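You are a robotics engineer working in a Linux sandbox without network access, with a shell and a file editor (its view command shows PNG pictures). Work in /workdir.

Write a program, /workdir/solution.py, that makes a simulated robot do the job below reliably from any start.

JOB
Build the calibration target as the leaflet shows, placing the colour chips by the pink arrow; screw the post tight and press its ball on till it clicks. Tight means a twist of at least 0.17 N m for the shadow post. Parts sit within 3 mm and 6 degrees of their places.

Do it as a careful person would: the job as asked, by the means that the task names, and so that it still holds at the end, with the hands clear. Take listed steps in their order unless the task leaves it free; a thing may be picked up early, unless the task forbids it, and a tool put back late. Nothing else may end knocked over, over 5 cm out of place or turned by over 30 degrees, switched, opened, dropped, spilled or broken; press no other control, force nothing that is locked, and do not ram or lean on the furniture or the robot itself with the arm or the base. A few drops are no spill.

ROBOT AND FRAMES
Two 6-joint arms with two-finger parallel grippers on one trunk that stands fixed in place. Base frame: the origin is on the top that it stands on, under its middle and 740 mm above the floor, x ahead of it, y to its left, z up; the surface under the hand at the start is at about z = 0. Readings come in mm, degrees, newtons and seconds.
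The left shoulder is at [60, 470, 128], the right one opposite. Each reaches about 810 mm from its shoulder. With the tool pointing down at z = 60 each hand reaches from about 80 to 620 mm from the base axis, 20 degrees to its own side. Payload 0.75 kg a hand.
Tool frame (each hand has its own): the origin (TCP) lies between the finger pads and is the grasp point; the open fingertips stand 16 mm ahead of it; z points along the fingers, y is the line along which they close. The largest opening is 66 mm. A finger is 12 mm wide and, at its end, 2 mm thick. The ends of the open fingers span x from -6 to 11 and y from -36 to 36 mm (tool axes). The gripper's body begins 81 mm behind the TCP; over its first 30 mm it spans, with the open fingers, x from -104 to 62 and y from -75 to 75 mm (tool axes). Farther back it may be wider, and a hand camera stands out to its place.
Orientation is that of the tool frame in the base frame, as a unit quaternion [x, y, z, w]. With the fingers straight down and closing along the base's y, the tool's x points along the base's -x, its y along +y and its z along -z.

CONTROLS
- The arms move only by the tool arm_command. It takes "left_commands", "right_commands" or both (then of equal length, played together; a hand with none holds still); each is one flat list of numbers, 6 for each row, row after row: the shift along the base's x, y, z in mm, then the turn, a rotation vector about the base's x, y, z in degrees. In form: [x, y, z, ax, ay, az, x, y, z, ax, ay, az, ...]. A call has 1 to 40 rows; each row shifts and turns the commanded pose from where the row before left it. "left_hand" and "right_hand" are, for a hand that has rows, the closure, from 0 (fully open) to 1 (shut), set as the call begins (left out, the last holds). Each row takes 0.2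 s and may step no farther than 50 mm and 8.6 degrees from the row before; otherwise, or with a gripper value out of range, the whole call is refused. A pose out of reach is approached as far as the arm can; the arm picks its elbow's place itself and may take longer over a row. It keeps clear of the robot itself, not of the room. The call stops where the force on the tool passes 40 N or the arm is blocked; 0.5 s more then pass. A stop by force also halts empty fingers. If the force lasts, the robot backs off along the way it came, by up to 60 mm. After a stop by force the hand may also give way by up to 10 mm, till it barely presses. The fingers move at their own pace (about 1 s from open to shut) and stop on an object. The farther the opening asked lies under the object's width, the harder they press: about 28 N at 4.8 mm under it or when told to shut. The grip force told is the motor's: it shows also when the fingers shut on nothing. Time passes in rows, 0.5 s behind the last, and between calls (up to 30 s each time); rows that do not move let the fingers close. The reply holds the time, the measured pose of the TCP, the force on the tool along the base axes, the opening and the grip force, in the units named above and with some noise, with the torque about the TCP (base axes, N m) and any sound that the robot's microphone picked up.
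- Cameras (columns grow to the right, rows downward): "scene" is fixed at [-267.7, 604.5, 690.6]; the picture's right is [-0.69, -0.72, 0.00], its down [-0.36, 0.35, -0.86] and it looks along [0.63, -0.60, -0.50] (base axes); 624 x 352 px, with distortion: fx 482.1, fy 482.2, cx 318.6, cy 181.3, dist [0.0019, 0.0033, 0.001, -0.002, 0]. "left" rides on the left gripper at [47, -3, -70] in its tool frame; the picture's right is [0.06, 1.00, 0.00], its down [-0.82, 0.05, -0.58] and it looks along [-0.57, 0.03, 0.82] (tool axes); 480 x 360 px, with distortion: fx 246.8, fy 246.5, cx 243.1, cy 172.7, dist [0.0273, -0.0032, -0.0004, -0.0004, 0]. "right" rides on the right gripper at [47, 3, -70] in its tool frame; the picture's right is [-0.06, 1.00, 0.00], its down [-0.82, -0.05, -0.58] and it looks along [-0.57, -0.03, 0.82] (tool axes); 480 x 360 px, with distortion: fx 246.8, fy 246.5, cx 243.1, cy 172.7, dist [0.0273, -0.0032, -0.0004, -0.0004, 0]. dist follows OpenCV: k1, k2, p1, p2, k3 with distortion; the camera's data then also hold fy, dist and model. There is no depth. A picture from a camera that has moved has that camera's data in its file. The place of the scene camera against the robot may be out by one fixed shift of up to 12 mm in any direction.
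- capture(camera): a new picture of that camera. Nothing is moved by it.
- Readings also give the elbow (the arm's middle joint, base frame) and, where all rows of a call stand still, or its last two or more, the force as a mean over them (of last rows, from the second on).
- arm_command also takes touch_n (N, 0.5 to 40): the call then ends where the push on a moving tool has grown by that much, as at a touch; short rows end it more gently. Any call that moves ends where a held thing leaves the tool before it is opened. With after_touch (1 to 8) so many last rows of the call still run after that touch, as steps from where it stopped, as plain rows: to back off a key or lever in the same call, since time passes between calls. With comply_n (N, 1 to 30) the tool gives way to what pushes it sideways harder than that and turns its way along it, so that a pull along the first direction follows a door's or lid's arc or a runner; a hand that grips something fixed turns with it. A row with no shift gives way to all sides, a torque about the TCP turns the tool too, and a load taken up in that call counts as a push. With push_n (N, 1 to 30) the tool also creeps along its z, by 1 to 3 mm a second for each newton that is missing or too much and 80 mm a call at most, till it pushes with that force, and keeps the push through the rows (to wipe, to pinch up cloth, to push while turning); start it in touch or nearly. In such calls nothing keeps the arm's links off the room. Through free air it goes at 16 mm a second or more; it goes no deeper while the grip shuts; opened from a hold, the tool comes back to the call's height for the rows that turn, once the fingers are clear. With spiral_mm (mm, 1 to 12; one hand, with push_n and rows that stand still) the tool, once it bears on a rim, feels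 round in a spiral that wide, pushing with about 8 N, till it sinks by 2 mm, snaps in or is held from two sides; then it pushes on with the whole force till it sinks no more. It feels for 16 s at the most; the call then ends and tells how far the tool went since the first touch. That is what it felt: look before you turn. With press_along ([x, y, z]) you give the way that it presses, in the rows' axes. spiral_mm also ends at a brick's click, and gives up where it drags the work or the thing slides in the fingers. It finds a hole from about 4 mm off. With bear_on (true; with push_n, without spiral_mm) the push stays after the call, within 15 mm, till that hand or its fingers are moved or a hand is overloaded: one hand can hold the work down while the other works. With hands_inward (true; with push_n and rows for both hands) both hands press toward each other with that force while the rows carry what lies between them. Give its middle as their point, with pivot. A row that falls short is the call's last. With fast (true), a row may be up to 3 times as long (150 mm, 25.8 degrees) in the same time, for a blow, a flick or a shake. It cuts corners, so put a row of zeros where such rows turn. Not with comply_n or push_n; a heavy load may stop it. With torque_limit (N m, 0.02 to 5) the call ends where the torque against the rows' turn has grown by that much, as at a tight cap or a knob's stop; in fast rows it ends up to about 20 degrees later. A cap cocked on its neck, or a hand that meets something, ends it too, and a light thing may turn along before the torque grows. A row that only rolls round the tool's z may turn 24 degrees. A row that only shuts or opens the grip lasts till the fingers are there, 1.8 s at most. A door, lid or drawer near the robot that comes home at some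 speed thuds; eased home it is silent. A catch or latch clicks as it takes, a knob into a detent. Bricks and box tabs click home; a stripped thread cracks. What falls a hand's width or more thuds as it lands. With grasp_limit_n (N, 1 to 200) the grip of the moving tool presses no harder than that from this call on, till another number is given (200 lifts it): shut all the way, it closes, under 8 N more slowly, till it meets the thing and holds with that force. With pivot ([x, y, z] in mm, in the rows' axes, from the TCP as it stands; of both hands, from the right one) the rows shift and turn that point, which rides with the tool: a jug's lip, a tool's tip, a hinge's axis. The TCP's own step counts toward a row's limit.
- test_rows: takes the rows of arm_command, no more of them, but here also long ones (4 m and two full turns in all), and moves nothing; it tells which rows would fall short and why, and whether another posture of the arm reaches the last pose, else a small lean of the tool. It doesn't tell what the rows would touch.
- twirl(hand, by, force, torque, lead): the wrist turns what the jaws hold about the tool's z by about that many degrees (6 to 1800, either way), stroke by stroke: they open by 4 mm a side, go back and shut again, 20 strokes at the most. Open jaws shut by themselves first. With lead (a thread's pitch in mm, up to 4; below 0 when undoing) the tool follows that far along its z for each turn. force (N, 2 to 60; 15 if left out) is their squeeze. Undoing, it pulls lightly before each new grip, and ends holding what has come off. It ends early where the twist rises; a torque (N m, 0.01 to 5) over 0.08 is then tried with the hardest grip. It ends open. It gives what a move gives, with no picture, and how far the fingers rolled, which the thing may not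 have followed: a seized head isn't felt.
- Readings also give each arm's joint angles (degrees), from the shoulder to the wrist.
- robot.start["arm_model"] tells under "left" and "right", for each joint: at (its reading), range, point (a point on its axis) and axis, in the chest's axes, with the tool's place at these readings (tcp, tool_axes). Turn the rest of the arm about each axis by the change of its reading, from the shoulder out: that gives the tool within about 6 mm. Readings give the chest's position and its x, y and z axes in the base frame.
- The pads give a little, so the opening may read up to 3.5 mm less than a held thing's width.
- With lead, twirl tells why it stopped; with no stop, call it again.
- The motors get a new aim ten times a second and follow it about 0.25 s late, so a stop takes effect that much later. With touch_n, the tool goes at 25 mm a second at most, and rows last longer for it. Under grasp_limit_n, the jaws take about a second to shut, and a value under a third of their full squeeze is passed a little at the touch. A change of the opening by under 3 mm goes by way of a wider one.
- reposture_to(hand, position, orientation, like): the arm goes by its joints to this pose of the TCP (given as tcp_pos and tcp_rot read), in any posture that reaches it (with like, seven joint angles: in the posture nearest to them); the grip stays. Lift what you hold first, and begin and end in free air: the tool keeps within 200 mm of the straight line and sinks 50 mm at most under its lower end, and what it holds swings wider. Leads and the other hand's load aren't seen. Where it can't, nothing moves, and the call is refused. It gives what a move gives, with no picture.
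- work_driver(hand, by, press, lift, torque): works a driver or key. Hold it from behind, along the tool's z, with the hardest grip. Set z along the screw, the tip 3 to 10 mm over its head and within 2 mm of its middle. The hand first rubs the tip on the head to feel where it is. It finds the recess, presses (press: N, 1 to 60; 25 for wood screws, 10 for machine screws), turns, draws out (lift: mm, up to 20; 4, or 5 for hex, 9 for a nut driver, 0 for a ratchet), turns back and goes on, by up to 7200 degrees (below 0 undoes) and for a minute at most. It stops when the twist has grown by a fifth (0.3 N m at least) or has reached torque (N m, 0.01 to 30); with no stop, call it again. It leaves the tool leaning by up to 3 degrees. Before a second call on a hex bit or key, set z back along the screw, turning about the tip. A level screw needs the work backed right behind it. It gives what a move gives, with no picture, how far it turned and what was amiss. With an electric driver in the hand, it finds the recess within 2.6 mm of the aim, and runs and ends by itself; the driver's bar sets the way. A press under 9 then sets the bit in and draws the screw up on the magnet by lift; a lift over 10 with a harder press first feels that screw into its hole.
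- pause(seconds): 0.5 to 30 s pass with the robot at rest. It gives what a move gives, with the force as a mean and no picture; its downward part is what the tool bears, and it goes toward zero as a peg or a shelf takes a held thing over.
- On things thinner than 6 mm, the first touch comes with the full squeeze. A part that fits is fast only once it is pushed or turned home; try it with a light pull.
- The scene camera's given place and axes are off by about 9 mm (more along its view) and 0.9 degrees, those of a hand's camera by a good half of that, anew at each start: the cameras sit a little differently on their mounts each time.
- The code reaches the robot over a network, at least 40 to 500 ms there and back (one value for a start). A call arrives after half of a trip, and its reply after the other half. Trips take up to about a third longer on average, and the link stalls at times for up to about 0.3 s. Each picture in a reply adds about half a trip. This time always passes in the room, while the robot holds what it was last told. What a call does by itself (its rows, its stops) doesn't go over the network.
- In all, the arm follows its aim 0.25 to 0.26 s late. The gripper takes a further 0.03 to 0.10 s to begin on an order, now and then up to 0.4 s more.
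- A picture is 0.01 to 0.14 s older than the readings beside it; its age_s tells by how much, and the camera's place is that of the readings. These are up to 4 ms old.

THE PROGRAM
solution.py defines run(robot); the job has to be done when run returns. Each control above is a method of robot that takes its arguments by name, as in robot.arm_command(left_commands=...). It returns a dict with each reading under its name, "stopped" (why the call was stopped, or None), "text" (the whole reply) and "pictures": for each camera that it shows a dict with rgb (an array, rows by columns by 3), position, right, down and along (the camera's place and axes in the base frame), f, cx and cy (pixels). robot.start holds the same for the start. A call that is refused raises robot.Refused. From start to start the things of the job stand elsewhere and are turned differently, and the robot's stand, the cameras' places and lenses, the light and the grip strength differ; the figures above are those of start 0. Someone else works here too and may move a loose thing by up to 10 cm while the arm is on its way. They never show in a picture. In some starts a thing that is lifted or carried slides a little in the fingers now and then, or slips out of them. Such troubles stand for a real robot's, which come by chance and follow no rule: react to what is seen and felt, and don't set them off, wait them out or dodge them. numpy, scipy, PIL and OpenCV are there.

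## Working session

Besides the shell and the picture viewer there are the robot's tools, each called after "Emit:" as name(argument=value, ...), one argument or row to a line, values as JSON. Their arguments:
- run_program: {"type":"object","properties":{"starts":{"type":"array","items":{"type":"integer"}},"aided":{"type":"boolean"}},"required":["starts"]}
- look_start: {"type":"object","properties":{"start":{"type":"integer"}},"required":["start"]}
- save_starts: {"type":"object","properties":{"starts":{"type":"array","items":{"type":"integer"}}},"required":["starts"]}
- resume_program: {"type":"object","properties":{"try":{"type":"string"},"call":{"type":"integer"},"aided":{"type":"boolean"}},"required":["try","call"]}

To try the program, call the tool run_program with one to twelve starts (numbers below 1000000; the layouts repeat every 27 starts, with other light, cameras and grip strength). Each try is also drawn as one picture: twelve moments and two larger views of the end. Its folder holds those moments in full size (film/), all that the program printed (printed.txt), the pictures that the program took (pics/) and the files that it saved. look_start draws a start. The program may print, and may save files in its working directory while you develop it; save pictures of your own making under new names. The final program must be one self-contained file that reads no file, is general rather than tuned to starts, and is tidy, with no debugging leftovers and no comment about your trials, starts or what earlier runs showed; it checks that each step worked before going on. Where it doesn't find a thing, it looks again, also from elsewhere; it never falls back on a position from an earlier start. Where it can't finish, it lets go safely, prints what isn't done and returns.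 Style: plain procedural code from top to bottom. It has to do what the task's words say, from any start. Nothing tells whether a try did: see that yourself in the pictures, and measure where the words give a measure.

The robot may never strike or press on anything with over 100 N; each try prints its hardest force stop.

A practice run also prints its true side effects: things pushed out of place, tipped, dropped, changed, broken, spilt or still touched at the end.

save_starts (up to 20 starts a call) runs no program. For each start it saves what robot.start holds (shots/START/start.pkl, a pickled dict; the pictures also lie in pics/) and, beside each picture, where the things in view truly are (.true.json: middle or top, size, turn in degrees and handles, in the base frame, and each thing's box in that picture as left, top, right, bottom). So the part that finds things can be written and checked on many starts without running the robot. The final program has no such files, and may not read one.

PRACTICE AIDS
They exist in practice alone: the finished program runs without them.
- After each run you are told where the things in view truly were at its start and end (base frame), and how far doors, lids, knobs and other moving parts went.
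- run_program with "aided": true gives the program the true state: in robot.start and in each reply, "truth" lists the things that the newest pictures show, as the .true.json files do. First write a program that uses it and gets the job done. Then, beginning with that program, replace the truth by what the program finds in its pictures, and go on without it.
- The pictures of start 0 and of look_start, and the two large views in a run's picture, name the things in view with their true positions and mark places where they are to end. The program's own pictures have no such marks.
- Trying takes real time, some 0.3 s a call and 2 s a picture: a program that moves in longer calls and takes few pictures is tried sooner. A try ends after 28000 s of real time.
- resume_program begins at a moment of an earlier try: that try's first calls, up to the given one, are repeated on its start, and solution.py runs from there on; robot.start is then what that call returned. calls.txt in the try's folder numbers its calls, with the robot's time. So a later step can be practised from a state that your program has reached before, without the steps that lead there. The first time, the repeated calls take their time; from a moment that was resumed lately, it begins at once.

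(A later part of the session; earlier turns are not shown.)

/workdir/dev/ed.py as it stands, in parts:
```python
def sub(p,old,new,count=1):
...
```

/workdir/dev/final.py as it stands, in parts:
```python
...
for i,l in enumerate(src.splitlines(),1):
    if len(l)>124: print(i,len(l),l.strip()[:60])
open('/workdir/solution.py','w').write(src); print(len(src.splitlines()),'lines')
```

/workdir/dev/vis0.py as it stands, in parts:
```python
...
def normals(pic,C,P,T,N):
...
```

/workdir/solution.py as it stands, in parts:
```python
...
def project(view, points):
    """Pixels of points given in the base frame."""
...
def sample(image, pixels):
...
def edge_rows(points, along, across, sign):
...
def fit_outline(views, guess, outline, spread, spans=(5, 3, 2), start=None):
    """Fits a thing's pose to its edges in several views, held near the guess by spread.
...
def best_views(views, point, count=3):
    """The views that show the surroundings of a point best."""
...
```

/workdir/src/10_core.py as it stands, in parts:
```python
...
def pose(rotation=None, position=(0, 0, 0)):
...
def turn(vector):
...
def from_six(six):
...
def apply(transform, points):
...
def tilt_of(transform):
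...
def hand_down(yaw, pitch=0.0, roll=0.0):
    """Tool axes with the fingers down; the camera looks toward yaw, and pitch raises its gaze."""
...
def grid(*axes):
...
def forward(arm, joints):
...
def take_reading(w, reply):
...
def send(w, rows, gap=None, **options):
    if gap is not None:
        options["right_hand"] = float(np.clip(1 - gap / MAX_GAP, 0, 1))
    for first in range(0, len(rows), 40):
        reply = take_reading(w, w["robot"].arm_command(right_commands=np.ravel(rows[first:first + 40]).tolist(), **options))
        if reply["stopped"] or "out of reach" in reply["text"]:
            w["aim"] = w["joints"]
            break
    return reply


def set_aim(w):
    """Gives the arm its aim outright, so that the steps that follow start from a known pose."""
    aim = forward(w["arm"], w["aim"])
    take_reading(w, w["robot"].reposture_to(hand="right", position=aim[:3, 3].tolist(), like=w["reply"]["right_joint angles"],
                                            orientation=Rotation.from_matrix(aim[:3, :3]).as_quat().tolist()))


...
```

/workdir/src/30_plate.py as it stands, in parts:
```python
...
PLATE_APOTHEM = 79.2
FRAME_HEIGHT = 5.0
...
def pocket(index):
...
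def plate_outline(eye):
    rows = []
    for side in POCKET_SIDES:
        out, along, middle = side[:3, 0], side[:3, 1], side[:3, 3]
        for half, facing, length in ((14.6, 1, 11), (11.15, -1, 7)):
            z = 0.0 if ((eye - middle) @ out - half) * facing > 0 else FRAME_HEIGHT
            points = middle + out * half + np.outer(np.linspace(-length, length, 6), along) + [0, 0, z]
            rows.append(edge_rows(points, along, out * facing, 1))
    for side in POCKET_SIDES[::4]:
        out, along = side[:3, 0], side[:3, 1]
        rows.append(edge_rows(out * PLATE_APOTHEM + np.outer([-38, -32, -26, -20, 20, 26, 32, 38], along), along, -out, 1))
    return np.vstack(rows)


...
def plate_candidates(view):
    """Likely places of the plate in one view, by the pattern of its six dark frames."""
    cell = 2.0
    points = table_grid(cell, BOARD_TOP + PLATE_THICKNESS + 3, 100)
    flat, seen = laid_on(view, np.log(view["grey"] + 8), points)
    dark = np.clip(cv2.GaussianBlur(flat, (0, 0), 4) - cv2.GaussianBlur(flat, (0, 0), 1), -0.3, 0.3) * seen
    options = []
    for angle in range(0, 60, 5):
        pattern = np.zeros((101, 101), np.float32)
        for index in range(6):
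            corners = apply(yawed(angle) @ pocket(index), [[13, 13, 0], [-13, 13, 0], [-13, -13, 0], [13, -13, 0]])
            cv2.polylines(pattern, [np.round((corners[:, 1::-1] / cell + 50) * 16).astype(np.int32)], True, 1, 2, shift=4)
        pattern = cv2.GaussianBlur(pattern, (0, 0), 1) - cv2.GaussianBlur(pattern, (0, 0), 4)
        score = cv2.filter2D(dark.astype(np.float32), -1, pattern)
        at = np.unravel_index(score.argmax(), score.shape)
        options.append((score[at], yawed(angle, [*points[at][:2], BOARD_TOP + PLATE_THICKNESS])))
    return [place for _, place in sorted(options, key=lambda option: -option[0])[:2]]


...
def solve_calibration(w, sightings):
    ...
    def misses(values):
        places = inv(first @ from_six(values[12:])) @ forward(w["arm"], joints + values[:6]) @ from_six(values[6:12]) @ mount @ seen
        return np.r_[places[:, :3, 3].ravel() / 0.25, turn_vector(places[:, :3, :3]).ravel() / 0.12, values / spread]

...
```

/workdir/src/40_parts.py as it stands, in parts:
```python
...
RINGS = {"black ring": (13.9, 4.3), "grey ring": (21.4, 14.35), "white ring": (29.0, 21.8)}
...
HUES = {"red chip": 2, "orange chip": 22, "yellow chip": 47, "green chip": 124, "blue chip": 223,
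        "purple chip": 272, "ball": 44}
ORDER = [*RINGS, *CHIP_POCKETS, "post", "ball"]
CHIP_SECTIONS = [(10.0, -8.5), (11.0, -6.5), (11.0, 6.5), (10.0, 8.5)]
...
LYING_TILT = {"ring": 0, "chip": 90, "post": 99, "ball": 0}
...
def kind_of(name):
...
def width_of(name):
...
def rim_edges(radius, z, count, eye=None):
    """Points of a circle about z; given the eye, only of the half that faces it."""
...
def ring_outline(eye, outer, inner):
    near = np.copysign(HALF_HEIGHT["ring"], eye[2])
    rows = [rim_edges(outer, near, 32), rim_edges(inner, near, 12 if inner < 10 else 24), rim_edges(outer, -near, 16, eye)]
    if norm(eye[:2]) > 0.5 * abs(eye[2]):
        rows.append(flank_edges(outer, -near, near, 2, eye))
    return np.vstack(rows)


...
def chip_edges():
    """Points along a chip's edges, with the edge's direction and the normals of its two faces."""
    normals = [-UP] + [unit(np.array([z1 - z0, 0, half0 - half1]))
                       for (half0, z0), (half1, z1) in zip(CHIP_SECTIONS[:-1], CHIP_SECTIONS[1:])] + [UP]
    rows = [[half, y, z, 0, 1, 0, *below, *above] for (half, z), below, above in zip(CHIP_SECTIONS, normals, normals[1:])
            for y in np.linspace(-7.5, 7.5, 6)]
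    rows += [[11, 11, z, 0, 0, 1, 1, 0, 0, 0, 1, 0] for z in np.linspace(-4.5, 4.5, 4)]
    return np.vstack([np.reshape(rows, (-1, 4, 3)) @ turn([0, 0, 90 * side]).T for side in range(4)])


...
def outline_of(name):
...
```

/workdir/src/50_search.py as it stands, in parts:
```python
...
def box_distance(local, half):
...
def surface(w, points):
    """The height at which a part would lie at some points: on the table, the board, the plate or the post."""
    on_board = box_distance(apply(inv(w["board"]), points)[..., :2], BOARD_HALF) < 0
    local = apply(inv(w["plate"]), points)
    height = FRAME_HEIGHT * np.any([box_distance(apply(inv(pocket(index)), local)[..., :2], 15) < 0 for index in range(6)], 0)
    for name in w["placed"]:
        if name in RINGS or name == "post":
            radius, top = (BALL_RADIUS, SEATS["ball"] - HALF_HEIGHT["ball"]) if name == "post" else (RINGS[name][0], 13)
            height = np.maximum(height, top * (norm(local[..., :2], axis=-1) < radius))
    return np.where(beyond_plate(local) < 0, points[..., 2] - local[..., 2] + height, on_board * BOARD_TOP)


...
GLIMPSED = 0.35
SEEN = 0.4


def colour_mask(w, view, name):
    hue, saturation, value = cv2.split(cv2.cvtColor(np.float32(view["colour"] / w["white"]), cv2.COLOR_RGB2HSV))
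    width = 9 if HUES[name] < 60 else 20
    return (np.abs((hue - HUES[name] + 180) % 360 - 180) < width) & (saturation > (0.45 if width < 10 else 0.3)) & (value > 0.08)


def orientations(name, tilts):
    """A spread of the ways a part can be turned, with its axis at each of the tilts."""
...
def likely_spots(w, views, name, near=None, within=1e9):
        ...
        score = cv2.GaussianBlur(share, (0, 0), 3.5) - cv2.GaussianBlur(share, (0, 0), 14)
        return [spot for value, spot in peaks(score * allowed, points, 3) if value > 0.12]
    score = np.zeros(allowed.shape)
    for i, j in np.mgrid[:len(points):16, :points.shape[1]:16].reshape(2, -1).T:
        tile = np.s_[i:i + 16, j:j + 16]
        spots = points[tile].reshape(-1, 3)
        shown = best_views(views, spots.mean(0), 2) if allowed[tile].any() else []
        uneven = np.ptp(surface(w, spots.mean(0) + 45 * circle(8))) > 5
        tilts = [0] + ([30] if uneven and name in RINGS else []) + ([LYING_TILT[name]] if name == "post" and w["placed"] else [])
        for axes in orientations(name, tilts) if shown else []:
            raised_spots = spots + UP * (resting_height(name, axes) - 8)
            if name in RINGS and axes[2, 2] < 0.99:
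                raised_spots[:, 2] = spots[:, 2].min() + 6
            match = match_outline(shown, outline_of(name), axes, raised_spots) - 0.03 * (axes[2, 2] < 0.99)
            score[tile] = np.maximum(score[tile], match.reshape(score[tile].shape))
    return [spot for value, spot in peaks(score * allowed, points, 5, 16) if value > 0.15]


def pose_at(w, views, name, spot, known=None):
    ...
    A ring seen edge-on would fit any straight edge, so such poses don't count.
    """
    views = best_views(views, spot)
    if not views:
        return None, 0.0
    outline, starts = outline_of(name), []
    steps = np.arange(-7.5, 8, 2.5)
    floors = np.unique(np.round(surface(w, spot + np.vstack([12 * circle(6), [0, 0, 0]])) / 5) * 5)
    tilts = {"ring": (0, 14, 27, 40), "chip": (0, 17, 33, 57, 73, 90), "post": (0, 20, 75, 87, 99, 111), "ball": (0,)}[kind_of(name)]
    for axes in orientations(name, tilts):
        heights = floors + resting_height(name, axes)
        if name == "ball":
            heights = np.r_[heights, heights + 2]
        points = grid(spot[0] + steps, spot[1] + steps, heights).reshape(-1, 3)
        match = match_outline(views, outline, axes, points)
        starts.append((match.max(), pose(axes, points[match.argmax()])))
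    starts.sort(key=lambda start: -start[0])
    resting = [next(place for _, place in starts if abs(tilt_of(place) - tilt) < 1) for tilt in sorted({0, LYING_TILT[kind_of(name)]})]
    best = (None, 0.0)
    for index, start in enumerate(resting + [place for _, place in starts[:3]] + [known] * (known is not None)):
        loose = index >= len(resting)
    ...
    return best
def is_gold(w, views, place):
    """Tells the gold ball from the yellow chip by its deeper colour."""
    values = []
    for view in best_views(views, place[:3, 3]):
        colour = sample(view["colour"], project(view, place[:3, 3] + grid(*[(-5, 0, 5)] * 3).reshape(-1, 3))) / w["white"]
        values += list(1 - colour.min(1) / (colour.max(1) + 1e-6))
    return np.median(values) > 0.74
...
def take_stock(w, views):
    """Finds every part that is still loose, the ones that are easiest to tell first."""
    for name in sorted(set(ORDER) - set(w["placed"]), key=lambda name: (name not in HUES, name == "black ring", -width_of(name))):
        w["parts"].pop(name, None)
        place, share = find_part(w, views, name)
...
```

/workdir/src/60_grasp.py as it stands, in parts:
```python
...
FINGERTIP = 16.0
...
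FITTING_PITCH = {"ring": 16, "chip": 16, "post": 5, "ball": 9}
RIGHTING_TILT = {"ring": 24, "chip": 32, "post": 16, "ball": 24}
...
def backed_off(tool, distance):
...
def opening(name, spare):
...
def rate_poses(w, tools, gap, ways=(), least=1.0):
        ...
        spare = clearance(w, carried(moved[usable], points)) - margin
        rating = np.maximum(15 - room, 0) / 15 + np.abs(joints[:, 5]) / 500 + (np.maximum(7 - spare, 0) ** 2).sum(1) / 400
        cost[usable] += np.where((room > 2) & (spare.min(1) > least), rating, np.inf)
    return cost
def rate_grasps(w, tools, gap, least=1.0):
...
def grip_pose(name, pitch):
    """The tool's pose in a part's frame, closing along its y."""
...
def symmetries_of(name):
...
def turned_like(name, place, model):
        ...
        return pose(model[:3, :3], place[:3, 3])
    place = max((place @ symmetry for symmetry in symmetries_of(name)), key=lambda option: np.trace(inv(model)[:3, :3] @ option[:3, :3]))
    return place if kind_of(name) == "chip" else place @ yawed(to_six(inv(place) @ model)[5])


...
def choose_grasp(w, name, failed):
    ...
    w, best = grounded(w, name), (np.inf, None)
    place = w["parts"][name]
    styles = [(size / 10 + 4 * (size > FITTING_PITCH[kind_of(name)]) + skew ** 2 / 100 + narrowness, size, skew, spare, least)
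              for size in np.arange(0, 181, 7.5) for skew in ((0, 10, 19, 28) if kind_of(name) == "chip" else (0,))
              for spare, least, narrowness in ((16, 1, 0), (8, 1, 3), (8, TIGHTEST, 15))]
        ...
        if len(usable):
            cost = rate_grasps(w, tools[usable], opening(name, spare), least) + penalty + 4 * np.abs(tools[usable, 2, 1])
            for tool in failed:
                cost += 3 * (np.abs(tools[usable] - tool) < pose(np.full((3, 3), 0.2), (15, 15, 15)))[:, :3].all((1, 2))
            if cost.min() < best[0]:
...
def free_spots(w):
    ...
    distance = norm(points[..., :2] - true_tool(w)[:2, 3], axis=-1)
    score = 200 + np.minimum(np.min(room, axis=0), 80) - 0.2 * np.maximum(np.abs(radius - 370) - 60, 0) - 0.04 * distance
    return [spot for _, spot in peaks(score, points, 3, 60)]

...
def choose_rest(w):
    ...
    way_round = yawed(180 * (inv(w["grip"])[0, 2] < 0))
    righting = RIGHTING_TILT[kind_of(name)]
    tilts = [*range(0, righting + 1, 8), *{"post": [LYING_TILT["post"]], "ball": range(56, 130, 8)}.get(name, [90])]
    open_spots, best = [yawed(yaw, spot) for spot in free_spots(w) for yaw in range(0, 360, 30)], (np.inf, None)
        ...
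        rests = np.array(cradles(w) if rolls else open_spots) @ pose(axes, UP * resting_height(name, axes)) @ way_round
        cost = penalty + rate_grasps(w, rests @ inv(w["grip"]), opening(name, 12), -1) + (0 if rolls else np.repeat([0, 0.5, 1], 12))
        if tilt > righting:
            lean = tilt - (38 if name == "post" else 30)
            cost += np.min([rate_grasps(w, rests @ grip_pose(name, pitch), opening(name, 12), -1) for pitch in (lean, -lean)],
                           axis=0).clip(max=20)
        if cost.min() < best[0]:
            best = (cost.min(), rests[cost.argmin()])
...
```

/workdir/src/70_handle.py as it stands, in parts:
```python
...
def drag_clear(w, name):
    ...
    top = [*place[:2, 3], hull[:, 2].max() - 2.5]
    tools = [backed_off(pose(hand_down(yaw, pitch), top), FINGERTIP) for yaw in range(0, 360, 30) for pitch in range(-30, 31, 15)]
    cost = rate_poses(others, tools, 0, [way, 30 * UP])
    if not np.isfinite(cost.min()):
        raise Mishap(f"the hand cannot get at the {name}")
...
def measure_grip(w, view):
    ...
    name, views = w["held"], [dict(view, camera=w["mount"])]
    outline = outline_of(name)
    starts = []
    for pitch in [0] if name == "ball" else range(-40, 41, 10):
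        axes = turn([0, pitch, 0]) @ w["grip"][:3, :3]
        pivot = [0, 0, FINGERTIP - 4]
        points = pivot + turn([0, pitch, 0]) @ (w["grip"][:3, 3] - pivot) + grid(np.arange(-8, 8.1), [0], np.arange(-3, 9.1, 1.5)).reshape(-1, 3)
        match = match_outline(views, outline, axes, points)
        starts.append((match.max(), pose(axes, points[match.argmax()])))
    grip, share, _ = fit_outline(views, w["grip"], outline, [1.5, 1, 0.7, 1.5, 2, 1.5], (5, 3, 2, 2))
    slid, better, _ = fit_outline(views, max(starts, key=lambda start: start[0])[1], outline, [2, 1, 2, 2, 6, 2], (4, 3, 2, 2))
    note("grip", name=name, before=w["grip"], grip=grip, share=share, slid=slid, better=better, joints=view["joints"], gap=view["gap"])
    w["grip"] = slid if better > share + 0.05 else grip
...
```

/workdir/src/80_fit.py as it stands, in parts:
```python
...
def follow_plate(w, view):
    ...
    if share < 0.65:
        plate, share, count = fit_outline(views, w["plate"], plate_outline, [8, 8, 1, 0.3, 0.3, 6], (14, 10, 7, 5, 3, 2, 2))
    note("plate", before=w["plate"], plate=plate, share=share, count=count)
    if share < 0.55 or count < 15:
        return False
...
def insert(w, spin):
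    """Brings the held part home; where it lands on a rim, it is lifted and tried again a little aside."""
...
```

```bash
cd /workdir; cp -r src dev/src_042; python3 - <<'E'
import sys; sys.path.insert(0,'dev')
from ed import *
sub('10_core.py','''        reply = take_reading(w, w["robot"].arm_command(right_commands=np.ravel(rows[first:first + 40]).tolist(), **options))
''','''        commands = np.ravel(rows[first:first + 40]).tolist()
        reply = take_reading(w, w["robot"].arm_command(right_commands=commands, **options))
''')
sub('10_core.py','''    take_reading(w, w["robot"].reposture_to(hand="right", position=aim[:3, 3].tolist(), like=w["reply"]["right_joint angles"],
                                            orientation=Rotation.from_matrix(aim[:3, :3]).as_quat().tolist()))
''','''    position, orientation = aim[:3, 3].tolist(), Rotation.from_matrix(aim[:3, :3]).as_quat().tolist()
    take_reading(w, w["robot"].reposture_to(hand="right", position=position, orientation=orientation,
                                            like=w["reply"]["right_joint angles"]))
''')
sub('30_plate.py','''        rows.append(edge_rows(out * PLATE_APOTHEM + np.outer([-38, -32, -26, -20, 20, 26, 32, 38], along), along, -out, 1))
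''','''        points = out * PLATE_APOTHEM + np.outer([-38, -32, -26, -20, 20, 26, 32, 38], along)
        rows.append(edge_rows(points, along, -out, 1))
''')
sub('30_plate.py','''            cv2.polylines(pattern, [np.round((corners[:, 1::-1] / cell + 50) * 16).astype(np.int32)], True, 1, 2, shift=4)
''','''            sixteenths = np.round((corners[:, 1::-1] / cell + 50) * 16).astype(np.int32)
            cv2.polylines(pattern, [sixteenths], True, 1, 2, shift=4)
''')
sub('30_plate.py','''        places = inv(first @ from_six(values[12:])) @ forward(w["arm"], joints + values[:6]) @ from_six(values[6:12]) @ mount @ seen
''','''        cameras = forward(w["arm"], joints + values[:6]) @ from_six(values[6:12]) @ mount
        places = inv(first @ from_six(values[12:])) @ cameras @ seen
''')
sub('40_parts.py','''    rows = [rim_edges(outer, near, 32), rim_edges(inner, near, 12 if inner < 10 else 24), rim_edges(outer, -near, 16, eye)]
''','''    rows = [rim_edges(outer, near, 32), rim_edges(inner, near, 12 if inner < 10 else 24),
            rim_edges(outer, -near, 16, eye)]
''')
sub('40_parts.py','''    rows = [[half, y, z, 0, 1, 0, *below, *above] for (half, z), below, above in zip(CHIP_SECTIONS, normals, normals[1:])
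''','''    rows = [[half, y, z, 0, 1, 0, *below, *above]
            for (half, z), below, above in zip(CHIP_SECTIONS, normals, normals[1:])
''')
sub('50_search.py','''    height = FRAME_HEIGHT * np.any([box_distance(apply(inv(pocket(index)), local)[..., :2], 15) < 0 for index in range(6)], 0)
''','''    on_frames = [box_distance(apply(inv(pocket(index)), local)[..., :2], 15) < 0 for index in range(6)]
    height = FRAME_HEIGHT * np.any(on_frames, 0)
''')
sub('50_search.py','''    width = 9 if HUES[name] < 60 else 20
    return (np.abs((hue - HUES[name] + 180) % 360 - 180) < width) & (saturation > (0.45 if width < 10 else 0.3)) & (value > 0.08)
''','''    width, palest = (9, 0.45) if HUES[name] < 60 else (20, 0.3)
    return (np.abs((hue - HUES[name] + 180) % 360 - 180) < width) & (saturation > palest) & (value > 0.08)
''')
sub('50_search.py','''        tilts = [0] + ([30] if uneven and name in RINGS else []) + ([LYING_TILT[name]] if name == "post" and w["placed"] else [])
''','''        tilts = [0]
        if uneven and name in RINGS:
            tilts.append(30)
        if name == "post" and w["placed"]:
            tilts.append(LYING_TILT["post"])
''')
sub('50_search.py','''    tilts = {"ring": (0, 14, 27, 40), "chip": (0, 17, 33, 57, 73, 90), "post": (0, 20, 75, 87, 99, 111), "ball": (0,)}[kind_of(name)]
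    for axes in orientations(name, tilts):
''','''    for axes in orientations(name, TILTS[kind_of(name)]):
''')
sub('50_search.py','SEEN = 0.4\n','SEEN = 0.4\nTILTS = {"ring": (0, 14, 27, 40), "chip": (0, 17, 33, 57, 73, 90), "post": (0, 20, 75, 87, 99, 111), "ball": (0,)}\n')
sub('50_search.py','''    resting = [next(place for _, place in starts if abs(tilt_of(place) - tilt) < 1) for tilt in sorted({0, LYING_TILT[kind_of(name)]})]
''','''    resting = [next(place for _, place in starts if abs(tilt_of(place) - tilt) < 1)
               for tilt in sorted({0, LYING_TILT[kind_of(name)]})]
''')
sub('50_search.py','''    values = []
    for view in best_views(views, place[:3, 3]):
        colour = sample(view["colour"], project(view, place[:3, 3] + grid(*[(-5, 0, 5)] * 3).reshape(-1, 3))) / w["white"]
''','''    values, points = [], place[:3, 3] + grid(*[(-5, 0, 5)] * 3).reshape(-1, 3)
    for view in best_views(views, place[:3, 3]):
        colour = sample(view["colour"], project(view, points)) / w["white"]
''')
sub('50_search.py','''    for name in sorted(set(ORDER) - set(w["placed"]), key=lambda name: (name not in HUES, name == "black ring", -width_of(name))):
''','''    loose = [name for name in ORDER if name not in w["placed"]]
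    for name in sorted(loose, key=lambda name: (name not in HUES, name == "black ring", -width_of(name))):
''')
sub('60_grasp.py','''        rating = np.maximum(15 - room, 0) / 15 + np.abs(joints[:, 5]) / 500 + (np.maximum(7 - spare, 0) ** 2).sum(1) / 400
''','''        crowding = (np.maximum(7 - spare, 0) ** 2).sum(1) / 400
        rating = np.maximum(15 - room, 0) / 15 + np.abs(joints[:, 5]) / 500 + crowding
''')
sub('60_grasp.py','''    place = max((place @ symmetry for symmetry in symmetries_of(name)), key=lambda option: np.trace(inv(model)[:3, :3] @ option[:3, :3]))
''','''    place = max((place @ symmetry for symmetry in symmetries_of(name)),
                key=lambda option: np.trace(inv(model)[:3, :3] @ option[:3, :3]))
''')
sub('60_grasp.py','''    place = w["parts"][name]
    styles = [(size / 10 + 4 * (size > FITTING_PITCH[kind_of(name)]) + skew ** 2 / 100 + narrowness, size, skew, spare, least)
''','''    place, steepest = w["parts"][name], FITTING_PITCH[kind_of(name)]
    styles = [(size / 10 + 4 * (size > steepest) + skew ** 2 / 100 + narrowness, size, skew, spare, least)
''')
sub('60_grasp.py','''            cost = rate_grasps(w, tools[usable], opening(name, spare), least) + penalty + 4 * np.abs(tools[usable, 2, 1])
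''','''            cost = rate_grasps(w, tools[usable], opening(name, spare), least)
            cost += penalty + 4 * np.abs(tools[usable, 2, 1])
''')
sub('60_grasp.py','''    score = 200 + np.minimum(np.min(room, axis=0), 80) - 0.2 * np.maximum(np.abs(radius - 370) - 60, 0) - 0.04 * distance
''','''    stretch = np.maximum(np.abs(radius - 370) - 60, 0)
    score = 200 + np.minimum(np.min(room, axis=0), 80) - 0.2 * stretch - 0.04 * distance
''')
sub('60_grasp.py','''        cost = penalty + rate_grasps(w, rests @ inv(w["grip"]), opening(name, 12), -1) + (0 if rolls else np.repeat([0, 0.5, 1], 12))
''','''        cost = penalty + rate_grasps(w, rests @ inv(w["grip"]), gap, -1) + (0 if rolls else np.repeat([0, 0.5, 1], 12))
''')
sub('60_grasp.py','''            cost += np.min([rate_grasps(w, rests @ grip_pose(name, pitch), opening(name, 12), -1) for pitch in (lean, -lean)],
                           axis=0).clip(max=20)
''','''            regrasps = [rate_grasps(w, rests @ grip_pose(name, pitch), gap, -1) for pitch in (lean, -lean)]
            cost += np.min(regrasps, axis=0).clip(max=20)
''')
sub('60_grasp.py','''    righting = RIGHTING_TILT[kind_of(name)]
''','''    righting, gap = RIGHTING_TILT[kind_of(name)], opening(name, 12)
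''')
sub('70_handle.py','''    tools = [backed_off(pose(hand_down(yaw, pitch), top), FINGERTIP) for yaw in range(0, 360, 30) for pitch in range(-30, 31, 15)]
''','''    tools = [backed_off(pose(hand_down(yaw, pitch), top), FINGERTIP)
             for yaw in range(0, 360, 30) for pitch in range(-30, 31, 15)]
''')
sub('70_handle.py','''    outline = outline_of(name)
    starts = []
    for pitch in [0] if name == "ball" else range(-40, 41, 10):
        axes = turn([0, pitch, 0]) @ w["grip"][:3, :3]
        pivot = [0, 0, FINGERTIP - 4]
        points = pivot + turn([0, pitch, 0]) @ (w["grip"][:3, 3] - pivot) + grid(np.arange(-8, 8.1), [0], np.arange(-3, 9.1, 1.5)).reshape(-1, 3)
''','''    outline, pivot, starts = outline_of(name), [0, 0, FINGERTIP - 4], []
    slides = grid(np.arange(-8, 8.1), [0], np.arange(-3, 9.1, 1.5)).reshape(-1, 3)
    for pitch in [0] if name == "ball" else range(-40, 41, 10):
        axes = turn([0, pitch, 0]) @ w["grip"][:3, :3]
        points = pivot + turn([0, pitch, 0]) @ (w["grip"][:3, 3] - pivot) + slides
''')
sub('70_handle.py','''    slid, better, _ = fit_outline(views, max(starts, key=lambda start: start[0])[1], outline, [2, 1, 2, 2, 6, 2], (4, 3, 2, 2))
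''','''    likeliest = max(starts, key=lambda start: start[0])[1]
    slid, better, _ = fit_outline(views, likeliest, outline, [2, 1, 2, 2, 6, 2], (4, 3, 2, 2))
''')
sub('80_fit.py','''        plate, share, count = fit_outline(views, w["plate"], plate_outline, [8, 8, 1, 0.3, 0.3, 6], (14, 10, 7, 5, 3, 2, 2))
''','''        plate, share, count = fit_outline(views, w["plate"], plate_outline, [8, 8, 1, 0.3, 0.3, 6],
                                          (14, 10, 7, 5, 3, 2, 2))
''')
E
sed -i 's/len(l)>124/len(l)>120/' dev/final.py; python3 dev/final.py; python3 -m py_compile solution.py; grep -n "pickle\|open(\|note\|print(" solution.py
```

```text
undefined set()
1811 lines
1778:            print(f"Mishap: {mishap}")
1809:        print("Not done: " + ", ".join(undone))
1811:        print(f"The calibration target is built; the post was tightened with {w['twist']:.2f} N m.")
```

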